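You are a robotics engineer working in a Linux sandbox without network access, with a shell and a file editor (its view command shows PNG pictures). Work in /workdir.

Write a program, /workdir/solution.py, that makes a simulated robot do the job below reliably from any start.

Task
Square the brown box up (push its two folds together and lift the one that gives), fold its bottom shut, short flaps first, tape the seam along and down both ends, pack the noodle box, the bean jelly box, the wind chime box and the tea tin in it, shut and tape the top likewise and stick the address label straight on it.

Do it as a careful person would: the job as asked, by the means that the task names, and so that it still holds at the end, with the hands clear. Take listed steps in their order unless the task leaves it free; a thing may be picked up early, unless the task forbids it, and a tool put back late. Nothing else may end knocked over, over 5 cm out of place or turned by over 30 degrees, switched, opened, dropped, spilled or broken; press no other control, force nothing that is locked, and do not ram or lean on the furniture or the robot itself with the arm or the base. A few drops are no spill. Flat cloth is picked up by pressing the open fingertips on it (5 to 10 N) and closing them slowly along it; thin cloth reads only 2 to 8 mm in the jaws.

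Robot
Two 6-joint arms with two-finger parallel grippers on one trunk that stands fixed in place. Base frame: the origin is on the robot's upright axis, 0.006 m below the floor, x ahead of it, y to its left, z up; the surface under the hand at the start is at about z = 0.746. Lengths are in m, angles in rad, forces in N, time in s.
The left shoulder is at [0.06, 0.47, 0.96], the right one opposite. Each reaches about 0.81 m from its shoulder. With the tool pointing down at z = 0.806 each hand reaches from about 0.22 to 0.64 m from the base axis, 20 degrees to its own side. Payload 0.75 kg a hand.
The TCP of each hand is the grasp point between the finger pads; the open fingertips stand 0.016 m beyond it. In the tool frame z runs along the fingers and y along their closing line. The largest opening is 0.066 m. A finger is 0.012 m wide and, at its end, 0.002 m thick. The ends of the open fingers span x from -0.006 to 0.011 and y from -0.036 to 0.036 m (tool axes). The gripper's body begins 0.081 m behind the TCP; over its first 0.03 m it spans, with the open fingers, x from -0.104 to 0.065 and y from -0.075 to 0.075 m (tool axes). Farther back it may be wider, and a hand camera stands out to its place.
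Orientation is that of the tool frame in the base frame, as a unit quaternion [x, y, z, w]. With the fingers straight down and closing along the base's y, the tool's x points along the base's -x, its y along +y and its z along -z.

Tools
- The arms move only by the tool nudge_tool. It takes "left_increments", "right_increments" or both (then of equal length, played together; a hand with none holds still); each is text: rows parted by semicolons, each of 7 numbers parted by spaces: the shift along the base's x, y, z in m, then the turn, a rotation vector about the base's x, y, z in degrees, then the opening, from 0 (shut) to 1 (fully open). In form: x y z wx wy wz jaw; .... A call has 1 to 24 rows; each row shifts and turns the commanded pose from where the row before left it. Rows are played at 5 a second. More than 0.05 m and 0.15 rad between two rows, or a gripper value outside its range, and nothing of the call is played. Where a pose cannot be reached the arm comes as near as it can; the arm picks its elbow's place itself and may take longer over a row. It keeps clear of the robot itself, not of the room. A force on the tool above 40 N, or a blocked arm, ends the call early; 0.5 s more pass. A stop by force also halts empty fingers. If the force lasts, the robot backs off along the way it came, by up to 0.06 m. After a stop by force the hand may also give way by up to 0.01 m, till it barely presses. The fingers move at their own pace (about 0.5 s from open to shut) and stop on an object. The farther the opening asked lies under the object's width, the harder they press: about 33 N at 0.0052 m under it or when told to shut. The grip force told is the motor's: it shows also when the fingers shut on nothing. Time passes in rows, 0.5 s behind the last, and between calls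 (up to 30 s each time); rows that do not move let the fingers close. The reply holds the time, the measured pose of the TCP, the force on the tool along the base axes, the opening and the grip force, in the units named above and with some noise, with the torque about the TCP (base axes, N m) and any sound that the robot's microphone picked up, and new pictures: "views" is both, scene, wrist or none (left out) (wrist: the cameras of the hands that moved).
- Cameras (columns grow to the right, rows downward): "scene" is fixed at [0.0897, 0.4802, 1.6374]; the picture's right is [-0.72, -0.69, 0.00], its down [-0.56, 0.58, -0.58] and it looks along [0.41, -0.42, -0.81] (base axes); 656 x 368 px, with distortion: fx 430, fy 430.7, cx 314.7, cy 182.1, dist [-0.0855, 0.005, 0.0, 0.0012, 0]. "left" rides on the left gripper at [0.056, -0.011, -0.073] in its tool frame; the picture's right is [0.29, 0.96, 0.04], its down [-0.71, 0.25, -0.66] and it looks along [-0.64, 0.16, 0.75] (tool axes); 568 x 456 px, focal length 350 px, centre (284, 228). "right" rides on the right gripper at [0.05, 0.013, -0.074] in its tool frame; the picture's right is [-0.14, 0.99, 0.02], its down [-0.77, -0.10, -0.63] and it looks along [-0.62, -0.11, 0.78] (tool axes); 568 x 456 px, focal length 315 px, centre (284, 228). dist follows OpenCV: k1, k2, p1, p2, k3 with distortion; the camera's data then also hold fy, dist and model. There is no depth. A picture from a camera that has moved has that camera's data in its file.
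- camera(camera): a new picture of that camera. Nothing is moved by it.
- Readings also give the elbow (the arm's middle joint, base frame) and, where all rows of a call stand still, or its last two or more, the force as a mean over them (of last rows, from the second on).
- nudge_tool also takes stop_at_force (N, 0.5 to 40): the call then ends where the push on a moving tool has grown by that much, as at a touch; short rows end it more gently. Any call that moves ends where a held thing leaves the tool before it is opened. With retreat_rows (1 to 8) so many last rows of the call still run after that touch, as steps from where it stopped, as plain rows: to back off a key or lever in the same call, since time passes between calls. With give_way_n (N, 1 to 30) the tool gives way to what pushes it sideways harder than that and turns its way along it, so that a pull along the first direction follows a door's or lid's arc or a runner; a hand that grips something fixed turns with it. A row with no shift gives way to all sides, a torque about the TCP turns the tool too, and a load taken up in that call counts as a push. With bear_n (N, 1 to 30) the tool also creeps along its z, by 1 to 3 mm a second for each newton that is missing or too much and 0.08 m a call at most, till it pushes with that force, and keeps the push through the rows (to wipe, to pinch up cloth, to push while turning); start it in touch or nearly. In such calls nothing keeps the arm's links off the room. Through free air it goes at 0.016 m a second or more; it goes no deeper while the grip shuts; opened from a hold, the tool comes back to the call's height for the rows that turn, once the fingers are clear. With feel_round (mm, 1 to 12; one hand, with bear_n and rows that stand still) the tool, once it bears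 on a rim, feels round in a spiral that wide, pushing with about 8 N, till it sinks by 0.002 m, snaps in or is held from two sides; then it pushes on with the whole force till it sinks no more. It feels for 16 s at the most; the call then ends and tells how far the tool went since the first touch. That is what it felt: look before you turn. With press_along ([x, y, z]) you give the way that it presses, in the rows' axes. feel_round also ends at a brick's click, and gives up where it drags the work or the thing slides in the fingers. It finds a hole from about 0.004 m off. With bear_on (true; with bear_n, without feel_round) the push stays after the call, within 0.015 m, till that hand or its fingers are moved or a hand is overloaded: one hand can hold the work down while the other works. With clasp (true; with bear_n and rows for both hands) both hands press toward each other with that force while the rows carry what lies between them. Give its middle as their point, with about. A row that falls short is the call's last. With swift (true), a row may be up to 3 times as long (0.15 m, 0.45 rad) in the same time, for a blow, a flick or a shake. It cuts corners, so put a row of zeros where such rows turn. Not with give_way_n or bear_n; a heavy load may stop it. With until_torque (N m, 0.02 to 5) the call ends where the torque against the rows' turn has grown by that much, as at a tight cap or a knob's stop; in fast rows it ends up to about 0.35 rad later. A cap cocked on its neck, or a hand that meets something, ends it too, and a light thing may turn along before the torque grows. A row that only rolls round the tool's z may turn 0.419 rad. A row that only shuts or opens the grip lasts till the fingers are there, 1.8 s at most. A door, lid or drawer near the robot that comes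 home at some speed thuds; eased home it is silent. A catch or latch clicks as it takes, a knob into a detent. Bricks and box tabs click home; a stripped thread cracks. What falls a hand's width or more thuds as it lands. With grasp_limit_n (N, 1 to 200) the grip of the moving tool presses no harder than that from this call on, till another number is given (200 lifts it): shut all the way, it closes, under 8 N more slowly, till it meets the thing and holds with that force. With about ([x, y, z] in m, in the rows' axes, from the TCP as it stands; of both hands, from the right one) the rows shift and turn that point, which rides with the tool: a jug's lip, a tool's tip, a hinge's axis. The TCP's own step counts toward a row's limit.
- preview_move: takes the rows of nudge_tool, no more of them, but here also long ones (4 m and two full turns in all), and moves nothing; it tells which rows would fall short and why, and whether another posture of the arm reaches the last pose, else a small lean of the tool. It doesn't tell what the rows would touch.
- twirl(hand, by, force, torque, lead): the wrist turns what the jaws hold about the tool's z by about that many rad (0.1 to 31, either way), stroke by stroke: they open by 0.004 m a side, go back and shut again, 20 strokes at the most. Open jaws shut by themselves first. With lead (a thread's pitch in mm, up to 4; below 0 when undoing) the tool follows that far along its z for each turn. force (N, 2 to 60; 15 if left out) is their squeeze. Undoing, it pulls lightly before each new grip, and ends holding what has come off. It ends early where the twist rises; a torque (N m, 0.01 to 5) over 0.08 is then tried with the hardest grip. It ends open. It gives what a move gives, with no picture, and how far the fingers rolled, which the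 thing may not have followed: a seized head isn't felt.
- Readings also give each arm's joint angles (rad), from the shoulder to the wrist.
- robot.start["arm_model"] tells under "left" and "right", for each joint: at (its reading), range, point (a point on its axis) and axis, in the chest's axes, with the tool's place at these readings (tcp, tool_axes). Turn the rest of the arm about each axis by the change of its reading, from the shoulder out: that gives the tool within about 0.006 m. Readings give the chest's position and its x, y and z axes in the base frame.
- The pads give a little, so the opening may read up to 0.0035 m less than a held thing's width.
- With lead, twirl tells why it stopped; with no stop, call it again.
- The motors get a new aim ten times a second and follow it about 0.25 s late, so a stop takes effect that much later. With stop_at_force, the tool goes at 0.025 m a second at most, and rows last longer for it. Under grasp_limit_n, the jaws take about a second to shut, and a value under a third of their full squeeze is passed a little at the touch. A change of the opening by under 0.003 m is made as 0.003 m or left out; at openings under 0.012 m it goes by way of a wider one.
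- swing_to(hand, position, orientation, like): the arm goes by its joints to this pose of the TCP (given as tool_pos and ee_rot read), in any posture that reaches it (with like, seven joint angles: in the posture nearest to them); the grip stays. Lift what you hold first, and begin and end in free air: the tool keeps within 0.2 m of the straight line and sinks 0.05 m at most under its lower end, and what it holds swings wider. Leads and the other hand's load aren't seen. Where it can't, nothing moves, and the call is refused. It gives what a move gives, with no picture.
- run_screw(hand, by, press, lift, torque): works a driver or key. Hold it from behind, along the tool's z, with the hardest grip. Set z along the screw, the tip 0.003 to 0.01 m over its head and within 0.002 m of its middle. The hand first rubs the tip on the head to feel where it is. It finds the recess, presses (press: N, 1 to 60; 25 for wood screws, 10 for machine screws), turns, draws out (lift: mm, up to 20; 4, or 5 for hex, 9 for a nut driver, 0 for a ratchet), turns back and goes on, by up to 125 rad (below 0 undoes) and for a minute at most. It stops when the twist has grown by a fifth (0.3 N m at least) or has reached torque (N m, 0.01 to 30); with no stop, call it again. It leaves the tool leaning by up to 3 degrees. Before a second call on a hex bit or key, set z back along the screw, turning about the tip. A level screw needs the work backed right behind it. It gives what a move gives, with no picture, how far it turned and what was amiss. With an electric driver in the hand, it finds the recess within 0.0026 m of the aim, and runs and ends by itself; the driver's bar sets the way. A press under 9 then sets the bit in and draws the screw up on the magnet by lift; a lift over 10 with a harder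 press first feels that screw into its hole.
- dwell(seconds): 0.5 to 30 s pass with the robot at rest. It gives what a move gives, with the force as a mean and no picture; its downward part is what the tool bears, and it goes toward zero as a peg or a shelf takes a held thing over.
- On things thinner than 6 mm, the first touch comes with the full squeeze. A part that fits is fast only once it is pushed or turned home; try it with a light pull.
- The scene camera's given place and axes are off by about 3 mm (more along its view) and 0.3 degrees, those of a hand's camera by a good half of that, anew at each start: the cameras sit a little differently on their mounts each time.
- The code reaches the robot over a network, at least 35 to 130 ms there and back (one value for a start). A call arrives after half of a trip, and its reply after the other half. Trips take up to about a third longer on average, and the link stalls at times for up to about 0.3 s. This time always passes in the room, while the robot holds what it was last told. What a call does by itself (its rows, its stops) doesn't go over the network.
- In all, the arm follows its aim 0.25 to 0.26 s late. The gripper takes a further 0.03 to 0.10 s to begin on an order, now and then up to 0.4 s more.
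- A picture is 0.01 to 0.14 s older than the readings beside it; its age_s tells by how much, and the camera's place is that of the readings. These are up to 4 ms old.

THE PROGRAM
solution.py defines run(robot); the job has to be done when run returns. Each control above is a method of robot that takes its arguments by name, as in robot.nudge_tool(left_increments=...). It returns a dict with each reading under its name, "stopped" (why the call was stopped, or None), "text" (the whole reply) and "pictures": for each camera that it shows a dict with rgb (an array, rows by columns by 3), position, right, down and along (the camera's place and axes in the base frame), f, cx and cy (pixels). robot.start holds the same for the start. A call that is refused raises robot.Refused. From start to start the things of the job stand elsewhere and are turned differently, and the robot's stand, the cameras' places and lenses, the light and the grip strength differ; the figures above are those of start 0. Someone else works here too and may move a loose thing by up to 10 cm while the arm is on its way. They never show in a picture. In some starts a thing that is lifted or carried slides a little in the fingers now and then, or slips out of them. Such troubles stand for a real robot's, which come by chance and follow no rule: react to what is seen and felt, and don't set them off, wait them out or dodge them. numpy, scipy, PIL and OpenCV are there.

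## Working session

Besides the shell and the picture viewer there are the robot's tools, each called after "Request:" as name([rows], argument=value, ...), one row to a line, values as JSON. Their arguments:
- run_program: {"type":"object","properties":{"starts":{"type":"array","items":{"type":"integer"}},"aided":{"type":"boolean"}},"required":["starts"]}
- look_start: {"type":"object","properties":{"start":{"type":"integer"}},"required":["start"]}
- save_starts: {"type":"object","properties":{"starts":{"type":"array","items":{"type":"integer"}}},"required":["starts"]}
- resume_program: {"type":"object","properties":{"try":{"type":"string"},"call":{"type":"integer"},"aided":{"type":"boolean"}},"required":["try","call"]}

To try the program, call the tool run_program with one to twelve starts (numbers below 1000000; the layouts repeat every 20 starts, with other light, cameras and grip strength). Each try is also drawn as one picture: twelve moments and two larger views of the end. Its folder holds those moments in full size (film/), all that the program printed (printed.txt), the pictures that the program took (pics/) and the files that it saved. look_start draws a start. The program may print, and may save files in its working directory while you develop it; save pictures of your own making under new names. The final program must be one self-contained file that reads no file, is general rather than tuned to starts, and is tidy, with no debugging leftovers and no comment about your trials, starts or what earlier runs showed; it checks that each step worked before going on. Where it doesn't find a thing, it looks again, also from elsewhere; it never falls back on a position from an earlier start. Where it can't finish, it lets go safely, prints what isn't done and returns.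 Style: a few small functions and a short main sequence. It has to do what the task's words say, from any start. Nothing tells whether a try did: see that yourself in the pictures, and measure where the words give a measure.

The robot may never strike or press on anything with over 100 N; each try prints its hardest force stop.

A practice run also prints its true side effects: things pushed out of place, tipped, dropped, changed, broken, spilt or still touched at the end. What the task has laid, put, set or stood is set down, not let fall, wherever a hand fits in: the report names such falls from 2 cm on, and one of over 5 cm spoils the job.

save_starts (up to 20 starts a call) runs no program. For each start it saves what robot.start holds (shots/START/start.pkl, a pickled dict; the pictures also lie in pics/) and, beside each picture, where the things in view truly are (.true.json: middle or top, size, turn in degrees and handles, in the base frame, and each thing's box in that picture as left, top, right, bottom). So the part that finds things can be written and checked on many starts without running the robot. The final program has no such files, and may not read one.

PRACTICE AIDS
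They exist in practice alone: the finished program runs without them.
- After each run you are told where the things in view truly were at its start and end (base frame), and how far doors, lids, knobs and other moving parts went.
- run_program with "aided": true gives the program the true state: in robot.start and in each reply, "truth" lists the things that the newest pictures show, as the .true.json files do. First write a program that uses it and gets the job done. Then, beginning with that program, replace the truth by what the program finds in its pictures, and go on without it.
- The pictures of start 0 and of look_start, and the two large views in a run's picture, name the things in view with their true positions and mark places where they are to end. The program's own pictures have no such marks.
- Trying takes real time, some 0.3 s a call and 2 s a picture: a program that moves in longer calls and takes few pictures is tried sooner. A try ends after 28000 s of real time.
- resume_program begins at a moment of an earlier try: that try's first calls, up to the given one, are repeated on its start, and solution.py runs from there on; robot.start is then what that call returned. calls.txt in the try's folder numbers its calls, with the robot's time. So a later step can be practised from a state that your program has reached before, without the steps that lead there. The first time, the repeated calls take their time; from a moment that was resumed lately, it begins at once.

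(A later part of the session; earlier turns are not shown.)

```bash
cd /workdir && ls -la . src dev && wc -l src/*.py && cat src/a_geom.py src/b_arm.py
```

```text
.:
total 68
drwxr-xr-x 11 agent agent 4096 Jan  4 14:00 .
drwxr-xr-x 22 root  root  4096 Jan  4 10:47 ..
drwxr-xr-x  2 agent agent 4096 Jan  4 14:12 ckpt
drwxr-xr-x  3 agent agent 4096 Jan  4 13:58 dev
-rwxr-xr-x  1 agent agent   44 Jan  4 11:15 last.sh
-rwxr-xr-x  1 agent agent  177 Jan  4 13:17 logs.sh
drwxr-xr-x  4 agent agent 4096 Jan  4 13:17 old
drwxr-xr-x  2 agent agent 4096 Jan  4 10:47 pics
drwxr-xr-x 82 agent agent 4096 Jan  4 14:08 runs
drwxr-xr-x 22 agent agent 4096 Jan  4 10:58 shots
-rwxr-xr-x  1 agent agent  205 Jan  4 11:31 show.sh
-rw-r--r--  1 agent agent  200 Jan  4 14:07 solution.py
drwxr-xr-x  2 agent agent 4096 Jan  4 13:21 src
drwxr-xr-x  3 agent agent 4096 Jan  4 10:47 start0
drwxr-xr-x  3 agent agent 4096 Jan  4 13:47 tmp

dev:
total 48
drwxr-xr-x  3 agent agent 4096 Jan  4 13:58 .
drwxr-xr-x 11 agent agent 4096 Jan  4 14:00 ..
drwxr-xr-x  2 agent agent 4096 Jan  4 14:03 __pycache__
-rw-r--r--  1 agent agent 3205 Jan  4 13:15 data.py
-rw-r--r--  1 agent agent 2737 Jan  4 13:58 dry.py
-rw-r--r--  1 agent agent  370 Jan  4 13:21 ed.py
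-rw-r--r--  1 agent agent 6508 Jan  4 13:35 lab.py
-rw-r--r--  1 agent agent 1603 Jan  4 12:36 layouts.py
-rw-r--r--  1 agent agent  787 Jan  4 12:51 mont.py
-rw-r--r--  1 agent agent 5458 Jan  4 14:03 tr.py

src:
total 88
drwxr-xr-x  2 agent agent  4096 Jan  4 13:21 .
drwxr-xr-x 11 agent agent  4096 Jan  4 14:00 ..
-rw-r--r--  1 agent agent  4240 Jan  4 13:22 a_geom.py
-rw-r--r--  1 agent agent 17105 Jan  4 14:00 b_arm.py
-rw-r--r--  1 agent agent 12266 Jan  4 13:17 c_view.py
-rw-r--r--  1 agent agent  5546 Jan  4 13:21 d_things.py
-rw-r--r--  1 agent agent 10398 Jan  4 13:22 e_bench.py
-rw-r--r--  1 agent agent  5916 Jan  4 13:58 f_hands.py
-rw-r--r--  1 agent agent  9880 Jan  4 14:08 g_box.py
  151 src/a_geom.py
  347 src/b_arm.py
  258 src/c_view.py
  115 src/d_things.py
  194 src/e_bench.py
  135 src/f_hands.py
  193 src/g_box.py
 1393 total
"""Makes up a shipping box with two arms, packs it, tapes it shut and labels it.

Poses are 4 x 4 matrices in the robot's base frame. Lengths are in m, joint angles in rad and
all other angles in degrees.
"""
import itertools
from collections import namedtuple
from functools import cached_property, lru_cache

import cv2
import numpy as np
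from scipy.optimize import least_squares
from scipy.spatial import cKDTree
from scipy.spatial.transform import Rotation


class Trouble(Exception):
    """A step did not work."""


# ---------------------------------------------------------------- geometry

X, Y, Z = np.eye(3)
BASE = np.eye(4)
CUBE = np.array(list(itertools.product((-0.5, 0.5), repeat=3)))
DRUM = np.array([(np.cos(a) / 2, np.sin(a) / 2, z) for z in (-0.5, 0.5) for a in np.arange(24) * np.pi / 12])


def vec(*values):
    return np.array(values, float)


def norm(v):
    return float(np.linalg.norm(v))


def unit(v):
    return np.asarray(v, float) / norm(v)


def sin(degrees):
    return np.sin(np.radians(degrees))


def cos(degrees):
    return np.cos(np.radians(degrees))


def wrap(degrees, period=360):
    return (degrees + period / 2) % period - period / 2


def rot(rotation_vector):
    return cv2.Rodrigues(np.asarray(rotation_vector, float))[0]


def rotvec(T):
    return Rotation.from_matrix(T[:3, :3]).as_rotvec()


def pose(p, R=BASE[:3, :3]):
    T = np.eye(4)
    T[:3, :3], T[:3, 3] = R, p
    return T


def shift(*p):
    return pose(np.ravel(p))


def turn(axis, degrees):
    return pose(0, rot(axis * np.radians(degrees)))


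def level(x, y, z, yaw):
    """The pose of a thing that lies level."""
    return shift(x, y, z) @ turn(Z, yaw)


def yaw_of(T):
    return float(np.degrees(np.arctan2(T[1, 0], T[0, 0])))


def inv(T):
    return pose(-T[:3, :3].T @ T[:3, 3], T[:3, :3].T)


def apply(T, points):
    return np.asarray(points, float) @ T[:3, :3].T + T[:3, 3]


def pointing(p, z, y):
    """The pose at p with its z axis along z and its y axis as near to y as can be."""
    z = unit(z)
    x = unit(np.cross(y, z))
    return pose(p, np.column_stack([x, np.cross(z, x), z]))


def blend(A, B, t):
    return pose(A[:3, 3] * (1 - t) + B[:3, 3] * t, rot(rotvec(B @ inv(A)) * t) @ A[:3, :3])


def apart(A, B):
    """Distance and angle (rad) between two poses."""
    return vec(norm(A[:3, 3] - B[:3, 3]), np.arccos(np.clip((np.sum(A[:3, :3] * B[:3, :3]) - 1) / 2, -1, 1)))


class Block(namedtuple("Block", "T size shape", defaults=[CUBE])):
    """A cuboid or a cylinder, centred on its pose."""

    @property
    def corners(self):
        return apply(self.T, self.shape * self.size)

    @property
    def skin(self):
        return skin(self.corners) if len(self.shape) == len(CUBE) else self.corners

    def moved(self, T):
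        return self._replace(T=T @ self.T)

    def gaps(self, points):
        """How far outside each of the points lies."""
        local = np.abs((points - self.T[:3, 3]) @ self.T[:3, :3]).T
        if len(self.shape) > len(CUBE):
            local[0], local[1] = np.hypot(local[0], local[1]), 0
        x, y, z = local - self.size[:, None] / 2
        return (np.sqrt(np.maximum(x, 0) ** 2 + np.maximum(y, 0) ** 2 + np.maximum(z, 0) ** 2)
                + np.minimum(np.maximum(np.maximum(x, y), z), 0))


def span(T, low, high, shape=CUBE):
    """The block between two opposite corners that are given in the frame T."""
    return Block(T @ shift(np.add(low, high) / 2), np.abs(np.subtract(high, low)), shape)


def skin(corners, spacing=0.012):
    """Points all over the faces of a body with eight corners."""
    counts = [int(norm(corners[k] - corners[0]) / spacing) + 2 for k in (4, 2, 1)]
    grid = np.array(list(itertools.product(*(np.linspace(-1, 1, n) for n in counts))))
    grid = grid[np.abs(grid).max(1) > 0.999]
    return np.prod(0.5 + grid[:, None] * CUBE, axis=2) @ corners


def clearance(points, blocks, enough=0.03):
    """The least gap between the points and the blocks; a gap over `enough` counts as that."""
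    middle = points.mean(0, keepdims=True)
    reach = np.sqrt(np.square(points - middle).sum(1).max()) + enough
    return min([enough] + [block.gaps(points).min() for block in blocks if block.gaps(middle) < reach])


# ---------------------------------------------------------------- arms

UPPER_ARM, FOREARM, HAND, CRANK = 0.3059, 0.300, 0.200, 0.1965
JOINT_LOW = vec(-3.0, -1.78, 0.06, -3.0, -1.8, -3.0)
JOINT_HIGH = vec(3.0, 1.19, 3.05, 3.0, 2.15, 3.0)
FRICTION = vec(0.0026, 0.0174, 0.007, 0.002, 0.004, 0.003)  # how far a joint trails its command
STIFFNESS = vec(110, 270, 700, 85, 140, 16)  # N m / rad
LEVER = vec(0.5, 0.5, 0.4, 0.2, 0.22, 0.12)  # about how far a joint moves the hand, m / rad
PARKED = vec(-0.1, -0.4, 1.8, 0, 1.6, 0)
OPEN = 0.066
TIP = shift(0.003, 0, 0.016)  # midway between the fingertips, in the tool frame

Plan = namedtuple("Plan", "cost q way opening choice")


def tip_at(T, p, z, y):
    """The tool pose with the fingertips at p, the fingers along z and closing along y, all in the frame T."""
    return T @ pointing(p, z, y) @ inv(TIP)


def finger_parts(opening):
    """The corners of the two fingers in the tool frame."""
    sections = [((-0.002, 0.008), (0.0, 0.002), 0.016), ((-0.03, 0.03), (0.005, 0.031), -0.054),
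                ((-0.03, 0.03), (0.0, 0.031), -0.072)]
    return [np.array([(xs[i], side * (opening / 2 + ys[j]), z) for i in (0, 1) for j in (0, 1) for xs, ys, z in ends])
            for side in (-1, 1) for ends in zip(sections, sections[1:])]


PALM = [span(BASE, low, high).corners for low, high in (
    ((-0.02, -0.075, -0.096), (0.02, 0.075, -0.072)), ((-0.035, -0.04, -0.2), (0.035, 0.04, -0.096)),
    ((0.02, -0.03, -0.11), (0.068, 0.03, -0.067)), ((-0.117, -0.027, -0.145), (-0.035, 0.027, -0.092)))]


@lru_cache(maxsize=None)
def hand_skin(opening):
    return np.vstack([skin(part, 0.011) for part in finger_parts(opening)] + [skin(part, 0.016) for part in PALM])


class Arm:
    """Kinematics and state of one arm. Joint angles are the true ones unless named otherwise."""

    def __init__(self, name, start):
        self.name = name
        self.sign = -1.0 if name == "left" else 1.0
        self.shoulder = np.add(start["chest position"], start["arm_model"][name]["point"][1])
        tool = pose(start[name + "_tool_pos"], Rotation.from_quat(start[name + "_ee_rot"]).as_matrix())
        self.camera = inv(tool) @ camera_pose(start["pictures"][name])
        self.mount_error = BASE
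        self.offset = np.zeros(6)  # true joint angles less their readings
        self.opening = OPEN
        self.carry()
        self.read(start)
        self.lose_track()

    def read(self, reply):
        self.reading = np.delete(reply[self.name + "_joint angles"], 2)
        self.width = reply[self.name + "_gripper_width"]

    def lose_track(self):
        """Guess the commanded pose from the readings, till the next swing sets it anew."""
        self.lost = True
        self.trim = np.zeros(6)  # lasting difference between reading and command
        self.lead = np.zeros(6)  # how far the command runs ahead to overcome friction
        self.wanted = self.reading
        self.command = self.step_to(self.q)

    def carry(self, blocks=(), weight=0.0):
        """Note what the hand holds: its blocks in the tool frame, and its weight in N."""
        self.cargo, self.weight = list(blocks), weight
        self.cargo_skin = [block.skin for block in blocks]

    @property
    def q(self):
        return self.reading + self.offset

    @property
    def goal(self):
        return self.wanted + self.offset

    @property
    def at(self):
        """Where the tool is."""
        return self.fk(self.q)

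    @property
    def aim(self):
        """Where the tool was last sent."""
        return self.fk(self.goal)

    def links(self, q):
        """Elbow, wrist and tool pose."""
        base = rot(Z * self.sign * q[0])
        elbow = self.shoulder + base @ vec(np.sin(q[1] + CRANK), 0, np.cos(q[1] + CRANK)) * UPPER_ARM
        fore = base @ rot(Y * (q[1] + q[2]))
        wrist = elbow + fore[:, 2] * FOREARM
        R = fore @ rot(Z * self.sign * q[3]) @ rot(Y * q[4]) @ rot(Z * self.sign * q[5])
        return elbow, wrist, pose(wrist + R[:, 2] * HAND, R)

    def fk(self, q):
        return self.links(q)[2]

    def postures(self, T):
        """All joint angles that put the tool at T."""
        w = T[:3, 3] - T[:3, 2] * HAND - self.shoulder
        d = norm(w)
        if not 0.2 < d < UPPER_ARM + FOREARM - 0.006:
            return []
        yaw, lean = np.arctan2(w[1], w[0]), np.arctan2(np.hypot(w[0], w[1]), w[2])
        upper = lean - np.arccos((UPPER_ARM ** 2 + d * d - FOREARM ** 2) / (2 * UPPER_ARM * d)) - CRANK
        fore = lean + np.arccos((FOREARM ** 2 + d * d - UPPER_ARM ** 2) / (2 * FOREARM * d))
        M = (rot(Z * yaw) @ rot(Y * fore)).T @ T[:3, :3]
        both = [vec(self.sign * yaw, upper, fore - upper, self.sign * np.arctan2(k * M[1, 2], k * M[0, 2]),
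                    k * np.arccos(np.clip(M[2, 2], -1, 1)), self.sign * np.arctan2(k * M[2, 1], -k * M[2, 0]))
                for k in (1, -1)]
        return [q for q in both if np.all((JOINT_LOW < q - self.offset) & (q - self.offset < JOINT_HIGH))]

    def ik(self, T, near):
        found = self.postures(T)
        if not found:
            raise Trouble(f"the {self.name} hand cannot reach {T[:3, 3].round(3)}")
        return min(found, key=lambda q: np.abs(q - near).sum())

    def strain(self, q):
        """How awkward a posture is: stretched out, near a straight wrist or near a stop. 1 is the most to use."""
        stretch = norm(self.links(q)[1] - self.shoulder) + 0.009 * self.weight
        to_stop = np.minimum(q - self.offset - JOINT_LOW, JOINT_HIGH - q + self.offset).min()
        return max((stretch - 0.5) / 0.075, (0.45 - abs(q[4] - self.offset[4])) / 0.25, (0.3 - to_stop) / 0.27, 0)

    def give(self, q, force, point):
        """How far the joints give under a force at a point of the tool frame."""
        elbow, wrist, T = self.links(q)
        across = rot(Z * self.sign * q[0]) @ Y
        axes = [Z * self.sign, across, across, unit(wrist - elbow) * self.sign,
                T[:3, :3] @ rot(-Z * self.sign * q[5]) @ Y, T[:3, 2] * self.sign]
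        levers = apply(T, point) - [self.shoulder, self.shoulder, elbow, wrist, wrist, wrist]
        return np.sum(np.cross(levers, force) * axes, axis=1) / STIFFNESS

    def pressing(self, T, force, point=TIP[:3, 3]):
        """The pose to aim at so that the tool, held up at T, presses with that force."""
        return next((self.fk(q + self.give(q, force, point)) for q in self.postures(T)), T)

    def sag(self, q):
        """How far the joints give under the weight of the arm and its cargo."""
        elbow, wrist, T = self.links(q)
        out = rot(Z * self.sign * q[0]) @ X
        hand, fore = T[:3, 3] - wrist, unit(wrist - elbow)
        pitch_axis = T[:3, :3] @ rot(-Z * self.sign * q[5]) @ Y
        a, b, c = (elbow - self.shoulder) @ out, (wrist - elbow) @ out, hand @ out
        own = vec(0, 0.065 * a + 0.012 * b + 0.016 * c + 0.0065, 0.008 * (b + c) + 0.0036,
                  -0.04 * self.sign * np.cross(fore, hand)[2], -0.017 * np.cross(pitch_axis, hand)[2], 0)
        return own + (self.give(q, -self.weight * Z, self.cargo[0].T[:3, 3]) if self.weight else 0)

    def step_to(self, q):
        """Make q the goal and return the command that brings the arm there."""
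        self.lead = np.clip(self.lead + 4 * (q - self.goal), -FRICTION, FRICTION)
        self.wanted = q - self.offset
        return self.fk(self.wanted + self.lead - self.sag(q) - self.trim)

    def hand_points(self, T, opening):
        """Points on the hand and its cargo."""
        return apply(T, np.vstack([hand_skin(round(opening, 3))] + self.cargo_skin))

    def limbs(self, q):
        """Upper arm and forearm as blocks."""
        elbow, wrist, _ = self.links(q)
        across = rot(Z * self.sign * q[0]) @ Y
        return [Block(pointing((a + b) / 2, b - a, across), vec(thick, 0.09, 0.35))
                for a, b, thick in ((self.shoulder, elbow, 0.13), (elbow, wrist, 0.07))]

    def blocks(self, q):
        """The whole arm as an obstacle."""
        T = self.fk(q)
        hand = [span(T, part.min(0), part.max(0)) for part in finger_parts(self.opening) + PALM]
        return hand + self.limbs(q) + [block.moved(T) for block in self.cargo]

    def choose(self, way_of, blocks, touched=(), **ranges):
        """The best of the ways way_of(**choice), for all choices from the ranges; early values are preferred.

        A way is a list of tool poses, and one of the ranges is the opening. Only the ends of the fingers may come
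        near the touched blocks. A cost over 1 tells that the way is too tight or too far off.
        """
        best = Plan(np.inf, None, [self.aim], self.opening, None)
        for ranks in sorted(itertools.product(*(range(len(values)) for values in ranges.values())), key=sum):
            if 0.02 * sum(ranks) > best.cost:
                break
            choice = {name: values[k] for (name, values), k in zip(ranges.items(), ranks)}
            way, points = way_of(**choice), hand_skin(round(choice["opening"], 3))
            cost, q = self.effort(way)
            cost += 0.02 * sum(ranks)
            tight = 0.0
            for T in way:
                if cost + tight < best.cost:
                    room = min(clearance(self.hand_points(T, choice["opening"]), blocks),
                               clearance(apply(T, points[points[:, 2] < -0.03]), touched))
                    tight = max(tight, max(1.2 - room / 0.012, 0) ** 2)
            if cost + tight < best.cost:
                best = Plan(cost + tight, q, way, choice["opening"], choice)
        return best

    def effort(self, way):
        """How hard it is on the arm to follow a way, and the posture to begin it in."""
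        options = [(np.inf, None)]
        for q in self.postures(way[0]):
            try:
                path = list(itertools.accumulate(way[1:], lambda near, T: self.ik(T, near), initial=q))
            except Trouble:
                continue
            flips = any(np.abs(b - a)[3:].max() > 1.2 + 1.5 * apart(A, B)[1]
                        for a, b, A, B in zip(path, path[1:], way, way[1:]))
            if not flips:
                options.append((0.7 * max(map(self.strain, path)) ** 3 + 0.08 * norm((q - self.goal) * LEVER), q))
        return min(options, key=lambda option: option[0])

    def exits(self, q):
        """Short chains of postures that lead from q out into free air."""
        T = self.fk(q)
        inward = unit((self.shoulder - T[:3, 3]) * (1, 1, 0))
        chains = [[q]]
        for back, up in itertools.product((0, 0.05), (0, 0.06, 0.14, 0.24)):
            steps = [-back * T[:3, 2]] * (back > 0) + [-back * T[:3, 2] + up * (Z + inward * up)] * (up > 0)
            if steps and all(self.postures(shift(step) @ T) for step in steps):
                chains.append([q] + [self.ik(shift(step) @ T, q) for step in steps])
        chains = [chain for chain in chains if all(self.strain(k) < max(1, self.strain(q)) for k in chain[1:])]
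        return chains + [chain + [vec(chain[-1][0], -0.1, 1.6, *chain[-1][3:])] for chain in chains]

    def route(self, q, blocks):
        """The shortest chain of joint moves from the present goal to q that keeps clear of the blocks."""
        def room(k):
            forearm = self.limbs(k)[1].corners
            return min(clearance(self.hand_points(self.fk(k), max(self.opening, self.width)), blocks),
                       clearance(np.vstack(np.linspace(forearm[::2], forearm[1::2], 8)), blocks) + 0.01)

        @lru_cache(maxsize=None)
        def free(a, b):
            count = int(norm(np.subtract(a, b) * LEVER) / 0.014) + 2
            return all(room(k) > min(0.02, *(gap - 0.003 + 0.1 * norm((k - end) * LEVER) for end, gap in ends))
                       for k in np.random.default_rng(0).permutation(np.linspace(a, b, count)))

        ends = [(k, room(k)) for k in (self.goal, q)]
        chains = [out + back[::-1] for out, back in itertools.product(self.exits(self.goal), self.exits(q))]
        for chain in sorted(chains, key=lambda chain: np.linalg.norm(np.diff(chain, axis=0) * LEVER, axis=1).sum()):
            if all(free(tuple(a), tuple(b)) for a, b in zip(chain, chain[1:])):
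                return chain
        raise Trouble(f"there is no clear way for the {self.name} arm")


def row_text(A, B, opening):
    return " ".join(f"{v:.6f}" for v in (*(B - A)[:3, 3], *np.degrees(rotvec(B @ inv(A))), min(opening / OPEN, 1)))


class Motion:
    """Moves both arms."""

    def __init__(self, robot):
        self.robot = robot
        self.left, self.right = self.arms = Arm("left", robot.start), Arm("right", robot.start)

    def other(self, arm):
        return self.right if arm is self.left else self.left

    def call(self, control, arms=(), **arguments):
        """Use one of the robot's controls, which moves the given arms."""
        try:
            reply = getattr(self.robot, control)(**arguments)
        except self.robot.Refused as refusal:
            raise Trouble(f"the robot refused a move: {refusal}")
        for arm in self.arms:
            arm.read(reply)
        if reply["stopped"] or "out of reach" in reply["text"] and "grasp_limit_n" not in arguments:
            for arm in arms:
                arm.lose_track()
            raise Trouble(f"a move was cut short: {reply['stopped'] or 'out of reach'}")
        return reply

    def wait(self, seconds):
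        self.call("dwell", seconds=seconds)

    def swing(self, arm, q):
        """Go to q through free air; this also makes the commanded pose known."""
        arm.command, arm.lost = arm.step_to(q), False
        self.call("swing_to", [arm], hand=arm.name, position=arm.command[:3, 3].tolist(),
                  orientation=Rotation.from_matrix(arm.command[:3, :3]).as_quat().tolist(),
                  like=np.insert(q - arm.offset, 2, 0).tolist())

    def play(self, paths, **options):
        """Follow joint paths, one for each arm that moves; the shorter path waits at its end."""
        rows = {arm: [] for arm in paths}
        for k in range(max(map(len, paths.values()))):
            targets = {arm: arm.step_to(path[min(k, len(path) - 1)]) for arm, path in paths.items()}
            parts = max(int(max(apart(arm.command, T) / (0.048, 0.145))) + 1 for arm, T in targets.items())
            for arm, T in targets.items():
                way = [blend(arm.command, T, part / parts) for part in range(parts + 1)]
                rows[arm] += [row_text(A, B, arm.opening) for A, B in zip(way, way[1:])]
                arm.command = T
        count = len(next(iter(rows.values())))
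        for chunk in np.array_split(np.arange(count), (count + 23) // 24):
            texts = {arm.name + "_increments": ";".join(rows[arm][k] for k in chunk) for arm in paths}
            self.call("nudge_tool", paths, **texts, **options)

    def move(self, ways, speed=0.1):
        """Go along straight lines through the given poses, the arms keeping in step."""
        paths = {arm: [arm.goal] for arm in ways}
        for targets in zip(*ways.values()):
            legs = {arm: (arm.fk(paths[arm][-1]), T) for arm, T in zip(ways, targets)}
            parts = max(int(max(apart(*leg) / (speed / 5, min(speed * 1.4, 0.13)))) + 1 for leg in legs.values())
            for (arm, leg), k in itertools.product(legs.items(), range(parts)):
                paths[arm].append(arm.ik(blend(*leg, (k + 1) / parts), paths[arm][-1]))
                if np.abs(paths[arm][-1] - paths[arm][-2]).max() > 0.7:
                    raise Trouble(f"the {arm.name} wrist would flip")
        self.play({arm: path[1:] for arm, path in paths.items()})

    def go(self, arm, *way, speed=0.1):
        self.move({arm: way}, speed)

    def travel(self, arm, q, blocks):
        """Go to the posture q by a clear route."""
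        blocks = blocks + self.other(arm).blocks(self.other(arm).q)
        arm.trim = arm.trim / 2
        for last_try in (False, False, True):
            chain = arm.route(q, blocks)
            pace = np.maximum(LEVER / (0.025 if arm.cargo else 0.045), 1 / 0.16)
            path = [k for a, b in zip(chain, chain[1:]) for k in np.linspace(a, b, int(norm((b - a) * pace)) + 2)[1:]]
            try:
                if arm.lost:
                    self.swing(arm, path[0])
                return self.play({arm: path})
            except Trouble:
                if last_try:
                    raise

    def settle(self, *arms):
        """In free air, take out what is left between goal and reading."""
        for _ in range(3):
            off = [arm for arm in arms if max(apart(arm.at, arm.aim) / (0.0025, 0.02)) > 1]
            if not off:
                return
            for arm in off:
                error = arm.q - arm.goal
                arm.trim = np.clip(arm.trim + 0.6 * error, -0.04, 0.04)
                arm.lead = np.clip(arm.lead - 4 * error, -FRICTION, FRICTION)
            self.play({arm: [arm.goal] for arm in off})

    def grip(self, arm, opening, force=200):
        arm.opening = opening
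        self.play({arm: [arm.goal] * 2}, grasp_limit_n=force)
```

```bash
cd /workdir && cat src/c_view.py src/d_things.py
```

```text
# ---------------------------------------------------------------- pictures

MAP_CELL = 0.004
MAP = np.stack(np.meshgrid(np.arange(0.1, 0.9, MAP_CELL), np.arange(-0.75, 0.75, MAP_CELL), [0]), -1)[:, :, 0]


def camera_pose(picture):
    axes = np.column_stack([picture["right"], picture["down"], picture["along"]])
    return pose(picture["position"], Rotation.from_matrix(axes).as_matrix())


def ramp(values, zero, one):
    return np.clip((values - zero) / (one - zero), 0, 1)


def sample(image, pixels):
    """The image's values at a grid of pixels, NaN outside it."""
    grid = np.clip(pixels, -9, 9999).astype(np.float32)
    return cv2.remap(np.float32(image), grid[..., 0], grid[..., 1], cv2.INTER_LINEAR, borderValue=(np.nan,) * 3)


class View:
    """A picture with its camera and with the arms' readings at that moment."""

    def __init__(self, picture, arms, arm=None):
        self.raw = np.asarray(picture["rgb"])
        self.f = vec(picture["f"], picture.get("fy", picture["f"]))
        self.c = vec(picture["cx"], picture["cy"]) - 0.5
        self.dist = np.array(picture.get("dist", np.zeros(5)), float)
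        self.told, self.arm = camera_pose(picture), arm
        self.states = {other: (other.reading, other.width, other.cargo) for other in arms}
        self.white = np.ones(3)
        self.correct(BASE)

    def correct(self, scene_error):
        """Put the camera where it truly is."""
        if self.arm:
            reading = self.states[self.arm][0]
            self.T = self.arm.fk(reading + self.arm.offset) @ inv(self.arm.fk(reading)) @ self.told @ self.arm.mount_error
        else:
            self.T = self.told @ scene_error

    def project(self, points):
        v = (points - self.T[:3, 3]) @ self.T[:3, :3]
        depth = np.maximum(v[..., 2], 1e-3)
        x, y = v[..., 0] / depth, v[..., 1] / depth
        k1, k2, p1, p2, k3 = self.dist
        r2 = np.minimum(x * x + y * y, 2.0)
        gain = 1 + r2 * (k1 + r2 * (k2 + r2 * k3))
        return np.stack([x * gain + 2 * p1 * x * y + p2 * (r2 + 2 * x * x),
                         y * gain + p1 * (r2 + 2 * y * y) + 2 * p2 * x * y], -1) * self.f + self.c

    def cover(self, bodies):
        """The pixels that convex bodies, each given by its corners, take up."""
        mask = np.zeros(self.raw.shape[:2], np.uint8)
        for corners in bodies:
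            if apply(inv(self.T), corners)[:, 2].min() > -0.02:
                hull = cv2.convexHull(np.int32(np.clip(self.project(corners), -3e4, 3e4) * 8))
                cv2.fillConvexPoly(mask, hull, 1, shift=3)
        return mask

    def hidden(self, blocks=(), cargo=True):
        """The pixels that show the robot or one of the blocks."""
        bodies = [block.corners for block in blocks]
        for arm, (reading, width, held) in self.states.items():
            q = reading + arm.offset
            parts = finger_parts(width) + PALM * (arm is not self.arm) + [block.corners for block in held] * cargo
            bodies += [apply(arm.fk(q), part) for part in parts]
            bodies += [limb.corners for limb in arm.limbs(q) if arm is not self.arm]
        return cv2.dilate(self.cover(bodies), np.ones((7, 7) if self.arm else (3, 3))) > 0

    def table_grey(self, height):
        """Colours of the grey pixels in the middle of the table, each scaled to a mean of 1."""
        grid = MAP[70:290:2, 50:140:2] + height * Z
        colours = sample(np.where(self.hidden()[..., None], np.nan, self.raw), self.project(grid)).reshape(-1, 3)
        high, low = colours.max(1), colours.min(1)
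        colours = colours[(high < 248) & (low > 55) & (high < 1.45 * low)]
        return colours / colours.mean(1, keepdims=True)

    @cached_property
    def rgb(self):
        return np.float32(np.minimum(self.raw / self.white, 255 / self.white.max()))

    @cached_property
    def tint(self):
        """Hue (0 red, 60 yellow, 120 green, 240 blue) and strength of each pixel's colour."""
        r, g, b = cv2.split(np.log(cv2.GaussianBlur(self.rgb, (0, 0), 0.7) + 12))
        return cv2.cartToPolar(r - (g + b) / 2, (g - b) * 0.866, angleInDegrees=True)[::-1]

    @cached_property
    def lightness(self):
        """Each pixel's brightness against that of the picture's light parts."""
        grey = self.rgb.max(2)
        return grey / np.percentile(grey, 88)


def tinted(hue, spread, weakest, strongest=9.0):
    """A colour: a function that tells for each pixel of a view how like it is, from 0 to 1."""
    def likeness(view):
        hues, strength = view.tint
        return (ramp(np.abs(wrap(hues - hue)), spread + 8, spread) * ramp(strength, 0.55 * weakest, weakest)
                * ramp(strength, 1.25 * strongest, strongest))
    return likeness


def dark(view):
    return ramp(view.lightness, 0.72, 0.58) * ramp(view.tint[1], 0.42, 0.3)


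def not_dark(view):
    return 1 - dark(view)


def white(view):
    return ramp(view.lightness, 0.72, 0.86) * ramp(view.tint[1], 0.2, 0.12)


def printed(view):
    """Dark strokes on a light ground."""
    ground = cv2.morphologyEx(view.lightness, cv2.MORPH_CLOSE, np.ones((17, 17)))
    ink = ramp(view.lightness / ground, 0.8, 0.55) * ramp(ground, 0.7, 0.85) * ramp(view.tint[1], 0.25, 0.15)
    return ramp(cv2.blur(ink, (7, 7)), 0, 0.4)


def either(*colours):
    return lambda view: np.max([colour(view) for colour in colours], axis=0)


def both(*colours):
    return lambda view: np.min([colour(view) for colour in colours], axis=0)


def filled(colour):
    """The colour's patches together with what is printed on them."""
    def likeness(view):
        patches = cv2.morphologyEx(np.uint8(colour(view) > 0.5), cv2.MORPH_CLOSE, np.ones((3, 3)))
        result = np.zeros(patches.shape, np.float32)
        for contour in cv2.findContours(patches, cv2.RETR_EXTERNAL, cv2.CHAIN_APPROX_SIMPLE)[0]:
            hull, (x, y, w, h) = cv2.convexHull(contour), cv2.boundingRect(contour)
            if patches[y:y + h, x:x + w].sum() > 0.22 * cv2.contourArea(hull):
                cv2.fillConvexPoly(result, hull, 1)
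        return result
    return likeness


def from_above(views, colour, hidden, height):
    """How much of the colour each view shows in each cell of the map, taken at that height; NaN where it is not seen."""
    return np.array([sample(np.where(mask, np.nan, colour(view)), view.project(MAP + height * Z))
                     for view, mask in zip(views, hidden)])


def search(views, marks, hidden, yaws, allowed=1):
    """The few places (x, y and yaw) where a thing is most likely to lie.

    The marks are (block, colour) pairs of the thing at the origin. Each should show its colour, and its surroundings not.
    """
    maps = []
    for block, colour in marks:
        seen = from_above(views, colour, hidden, block.T[2, 3])
        maps.append(np.float32((np.nansum(seen, 0) + 0.05) / (np.isfinite(seen).sum(0) + 0.3)) ** 2)
    peaks = []
    for yaw in yaws:
        score = allowed
        for (block, _), likeness in zip(marks, maps):
            outline = apply(turn(Z, yaw), block.corners)[:, :2] / MAP_CELL
            half = int(np.abs(outline).max()) + 8
            inside = np.zeros((2 * half + 1,) * 2, np.float32)
            cv2.fillConvexPoly(inside, cv2.convexHull(np.int32((outline + half) * 8)), 1, shift=3)
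            around = cv2.dilate(inside, np.ones((15, 15))) - cv2.dilate(inside, np.ones((7, 7)))
            contrast = cv2.filter2D(likeness, -1, inside / inside.sum() - 1.7 * around / around.sum())
            score = score * (np.maximum(contrast, 0) + 0.02)
        cell = np.unravel_index(score.argmax(), score.shape)
        peaks.append(vec(score[cell], *MAP[cell][:2], yaw))
    places = []
    for peak in sorted(peaks, key=lambda peak: -peak[0]):
        if all(np.abs((peak[1:] - place) / (0.03, 0.03, 14)).max() > 1 for place in places):
            places.append(peak[1:])
    return places[:5]


def outline_points(view, bodies, hidden, merged):
    """Points on the visible outline of convex bodies, as weights on their corners, and the outward directions there."""
    pixels = view.project(np.vstack(bodies))
    count = len(pixels)
    weights, normals, first = [np.zeros((0, count))], [np.zeros((0, 2))], 0
    for corners in bodies:
        hull = first + cv2.convexHull(np.float32(pixels[first:first + len(corners)]), returnPoints=False)[:, 0]
        first += len(corners)
        for i, j in zip(hull, np.roll(hull, -1)):
            edge = pixels[j] - pixels[i]
            if 1.5 < norm(edge) < 3000:
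                t = np.linspace(0, 1, 2 * int(norm(edge) / 7) + 3)[1::2]
                weights.append(np.zeros((len(t), count)))
                weights[-1][:, i], weights[-1][:, j] = 1 - t, t
                normals.append(np.tile(unit((edge[1], -edge[0])), (len(t), 1)))
    weights, normals = np.vstack(weights), np.vstack(normals)
    if len(weights):
        at = view.project(weights @ np.vstack(bodies))[None]
        keep = (sample(hidden, at)[0] == 0) & (sample(view.cover(bodies * merged), at + 2.5 * normals)[0] < 0.3)
        weights, normals = weights[keep], normals[keep]
    return weights, normals


def find_edges(view, likeness, pixels, normals, reach, merged):
    """How far out along each normal the colour ends; NaN where it is not seen to end."""
    steps = np.arange(-reach - 5.0, reach + 6.0)
    lines = pixels[:, None] + normals[:, None] * steps[:, None]
    beside = normals[:, None, ::-1] * (1.5, -1.5)
    like = sample(likeness, lines)
    rgb = np.mean([sample(view.rgb, lines + k * beside) for k in (-1, 0, 1)], axis=0)
    middle = np.arange(5, len(steps) - 5)
    inside, outside = (np.max([like[:, middle + side * k] for k in ks], axis=0) for side, ks in ((-1, (2, 3)), (1, (3,))))
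    slope = np.nan_to_num(np.linalg.norm(np.gradient(rgb, axis=1), axis=2))
    sharp = np.sqrt(slope[:, middle] / (slope[:, middle] + 12))
    score = np.nan_to_num(inside - merged * outside) * sharp * (1 - 0.15 * np.abs(steps[middle]) / reach)
    score *= (slope[:, middle] >= slope[:, middle - 1]) & (slope[:, middle] >= slope[:, middle + 1])
    rows, best = np.arange(len(pixels)), middle[score.argmax(1)]
    before, peak, after = (slope[rows, best + k] for k in (-1, 0, 1))
    fraction = np.clip((before - after) / (2 * (before + after - 2 * peak) - 1e-6), -0.5, 0.5)
    return np.where(score.max(1) > 0.22, steps[best] + fraction, np.nan)


Fit = namedtuple("Fit", "values seen agreed share")


def fit(views, blocks_of, guess, doubt, colour, hidden, reaches=(16, 10, 5, 3, 2), merged=True):
    """Adjust the values until the outline of blocks_of(values) lies on the colour's edges in the views.

    doubt tells how far off each guess may be. Unless they are merged, each block has an outline of its own.
    The result also tells how many outline points each view shows, how many of them agree, and their share in all.
    """
    likeness = [np.where(mask, np.nan, colour(view)) for view, mask in zip(views, hidden)]

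    def bodies_at(change):
        return [block.corners for block in blocks_of(guess + change * doubt)]

    def misses(change):
        corners = np.vstack(bodies_at(change))
        return [np.sum((view.project(weights @ corners) - edge) * normals, axis=1) for view, weights, normals, edge in marks]

    def residuals(change):
        miss = np.nan_to_num(np.concatenate(misses(change))) / scale
        return np.r_[np.sign(miss) * np.sqrt(np.log1p(miss ** 2)) * 0.5, change]

    change = np.zeros(len(guess))
    for reach in reaches:
        bodies, marks, scale = bodies_at(change), [], max(reach / 4, 0.7)
        for view, like, mask in zip(views, likeness, hidden):
            weights, normals = outline_points(view, bodies, mask, merged)
            edge = view.project(weights @ np.vstack(bodies))
            if len(edge):
                edge += normals * find_edges(view, like, edge, normals, reach if view.arm else reach // 3 + 2, merged)[:, None]
            marks.append((view, weights, normals, edge))
        change = least_squares(residuals, change, max_nfev=6, ftol=1e-3).x
    seen, agreed = np.transpose([(len(miss), np.sum(np.abs(miss) < 2)) for miss in misses(change)])
    return Fit(guess + change * doubt, seen, agreed, agreed.sum() / (seen.sum() + 10))


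# ---------------------------------------------------------------- the things of the job

BROWN = tinted(36, 13, 0.26, 0.62)
CARD, FLAP = 0.004, 0.0813
SHORT, LONG = (0, 2), (1, 3)  # the walls, counted round the box from the one on its +x side
HALF = (0.115, 0.08, 0.115, 0.08)  # from the box's middle to the inside of each wall
HINGE = (0.0465, 0.0505, 0.0465, 0.0505)  # from the middle of each wall to its flaps


class Carton:
    """The brown box. Its x runs along the seams and its z toward the end that is being worked on."""

    def __init__(self, T, corner=2.0, upper=(0, 0, 0, 0), lower=(0, 0, 0, 0)):
        self.T, self.corner = T, corner  # the corner angle is 90 when the box is square
        self.upper, self.lower = vec(*upper), vec(*lower)  # how far each flap is folded inward

    def wall(self, k):
        """The frame in the middle of a wall's inner face, with x outward."""
        if k in SHORT:
            return self.T @ turn(Z, 90 * k) @ level(HALF[k], 0, 0, self.corner - 90)
        return self.T @ turn(Z, 90 * k) @ shift(HALF[k] * sin(self.corner), -HALF[k] * cos(self.corner), 0)

    def walls(self):
        return [span(self.wall(k), (0, -HALF[k - 1], -HINGE[k]), (CARD, HALF[k - 1], HINGE[k])) for k in range(4)]

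    def flaps(self, end):
        return [span(self.wall(k) @ shift(0, 0, end * HINGE[k]) @ turn(Y, -end * angle),
                     (0, 0.0027 - HALF[k - 1], 0), (CARD, HALF[k - 1] - 0.0027, end * FLAP))
                for k, angle in enumerate(self.upper if end > 0 else self.lower)]

    def blocks(self):
        return self.walls() + self.flaps(1) + self.flaps(-1)

    def at(self, T):
        return Carton(T, self.corner, self.upper, self.lower)

    def resting(self, height):
        """The same box, raised or lowered so that it rests on that height."""
        return self.at(shift(0, 0, height - min(block.corners[:, 2].min() for block in self.blocks())) @ self.T)


def lying_carton(x, y, table, yaw, corner):
    return Carton(level(x, y, table + CARD + HALF[1] * sin(corner), yaw) @ turn(X, 90), corner)


BLUE, WINE = tinted(217, 12, 0.3), tinted(-1, 16, 0.27, 0.62)
CREAM = both(tinted(48, 16, 0.11, 0.3), lambda view: ramp(view.lightness, 0.4, 0.55))
GREEN, GOLD, MINT = tinted(103, 20, 0.2), tinted(52, 12, 0.25), tinted(145, 18, 0.15)
RED, ORANGE = tinted(2, 13, 0.62), tinted(35, 11, 0.75)


class Kind:
    """A loose thing. Its frame is on the table; the fingers close along its y."""

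    size, yaws = vec(), range(0, 180, 5)
    spins, pitches = (0, 180), (0, 10, -10, 20, -20, 30, -30, 45, 60)  # how the hand may be turned and leant on it
    force, weight, merged = 12, 1.0, True

    def __init__(self, name, colour, **traits):
        self.__dict__.update(name=name, colour=colour, **traits)

    def bulk(self, size):
        """The room that it takes up."""
        return [Block(shift(0, 0, size[2] / 2), size, CUBE if len(self.yaws) > 1 else DRUM)]

    def body(self, size):
        """The parts whose outline, in its colour, tells exactly where it is."""
        return self.bulk(size)

    @cached_property
    def marks(self):
        """The parts, with their colours, that tell it from other things."""
        return [(self.bulk(self.size)[0], filled(self.colour))]

    def hold(self, size):
        """Where the fingertips take it."""
        return vec(0, 0, size[2] - 0.02)

    def openings(self, size):
        return [min(size[1] + play, OPEN) for play in (0.015, 0.009)]


class Thing(namedtuple("Thing", "kind T size")):
    def blocks(self):
        return [block.moved(self.T) for block in self.kind.bulk(self.size)]


def patch(width, height, shape=CUBE):
    return Block(shift(0, 0, height), vec(width, width, 0), shape)


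NOODLES = Kind("noodle box", BLUE, size=vec(0.17, 0.05, 0.032))
JELLY = Kind("bean jelly box", WINE, size=vec(0.125, 0.044, 0.03))
CHIME = Kind("wind chime box", either(CREAM, white), size=vec(0.055, 0.055, 0.054), spins=(0, 90, 180, 270),
             yaws=range(0, 90, 5), marks=[(patch(0.054, 0.02), filled(CREAM)), (patch(0.024, 0.054), printed)], merged=False,
             body=lambda size: [Block(shift(0, 0, size[2] / 2), size), Block(shift(0, 0, size[2]), size * (1, 1, 0))])
TIN = Kind("tea tin", either(GREEN, GOLD), size=vec(0.05, 0.05, 0.07), spins=range(0, 360, 30), yaws=(0,),
           marks=[(patch(0.05, 0.015, DRUM), filled(GREEN)), (patch(0.05, 0.066, DRUM), filled(GOLD))])

HANDLE = span(BASE, (-0.153, -0.028, 0.014), (-0.023, -0.006, 0.044))
ROLL = span(BASE, (-0.017, -0.045, 0.005), (0.091, 0.063, 0.054), DRUM)
HUB = span(BASE, (-0.001, -0.029, 0.054), (0.075, 0.047, 0.055), DRUM)
ROLLER = span(BASE, (0.1295, -0.0625, 0.003), (0.1535, -0.0385, 0.055), DRUM)
NOSE = span(BASE, (0.06, -0.055, 0.0), (0.14, -0.015, 0.055))
GUN = Kind("tape gun", either(RED, ORANGE), yaws=range(0, 360, 6), spins=(0,), pitches=(0,), force=200, weight=4.7,
           marks=[(HUB, RED), (HANDLE, RED)], body=lambda size: [ROLL, HANDLE], openings=lambda size: [0.04],
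           bulk=lambda size: [ROLL, ROLLER, NOSE, HANDLE], hold=lambda size: vec(-0.037, -0.017, 0.021))

SHEET = span(BASE, (-0.038, -0.057, 0.075), (0.038, 0.057, 0.0755))
HEADER = span(BASE, (-0.038, 0.037, 0.075), (0.038, 0.057, 0.075))
FEEDER = span(BASE, (-0.06, -0.033, 0), (0.06, 0.085, 0.075))
LABEL = Kind("address label", either(white, MINT), yaws=range(0, 360, 6), body=lambda size: [SHEET],
             marks=[(SHEET, either(white, MINT)), (HEADER, MINT), (FEEDER, filled(dark))], bulk=lambda size: [SHEET, FEEDER])
```

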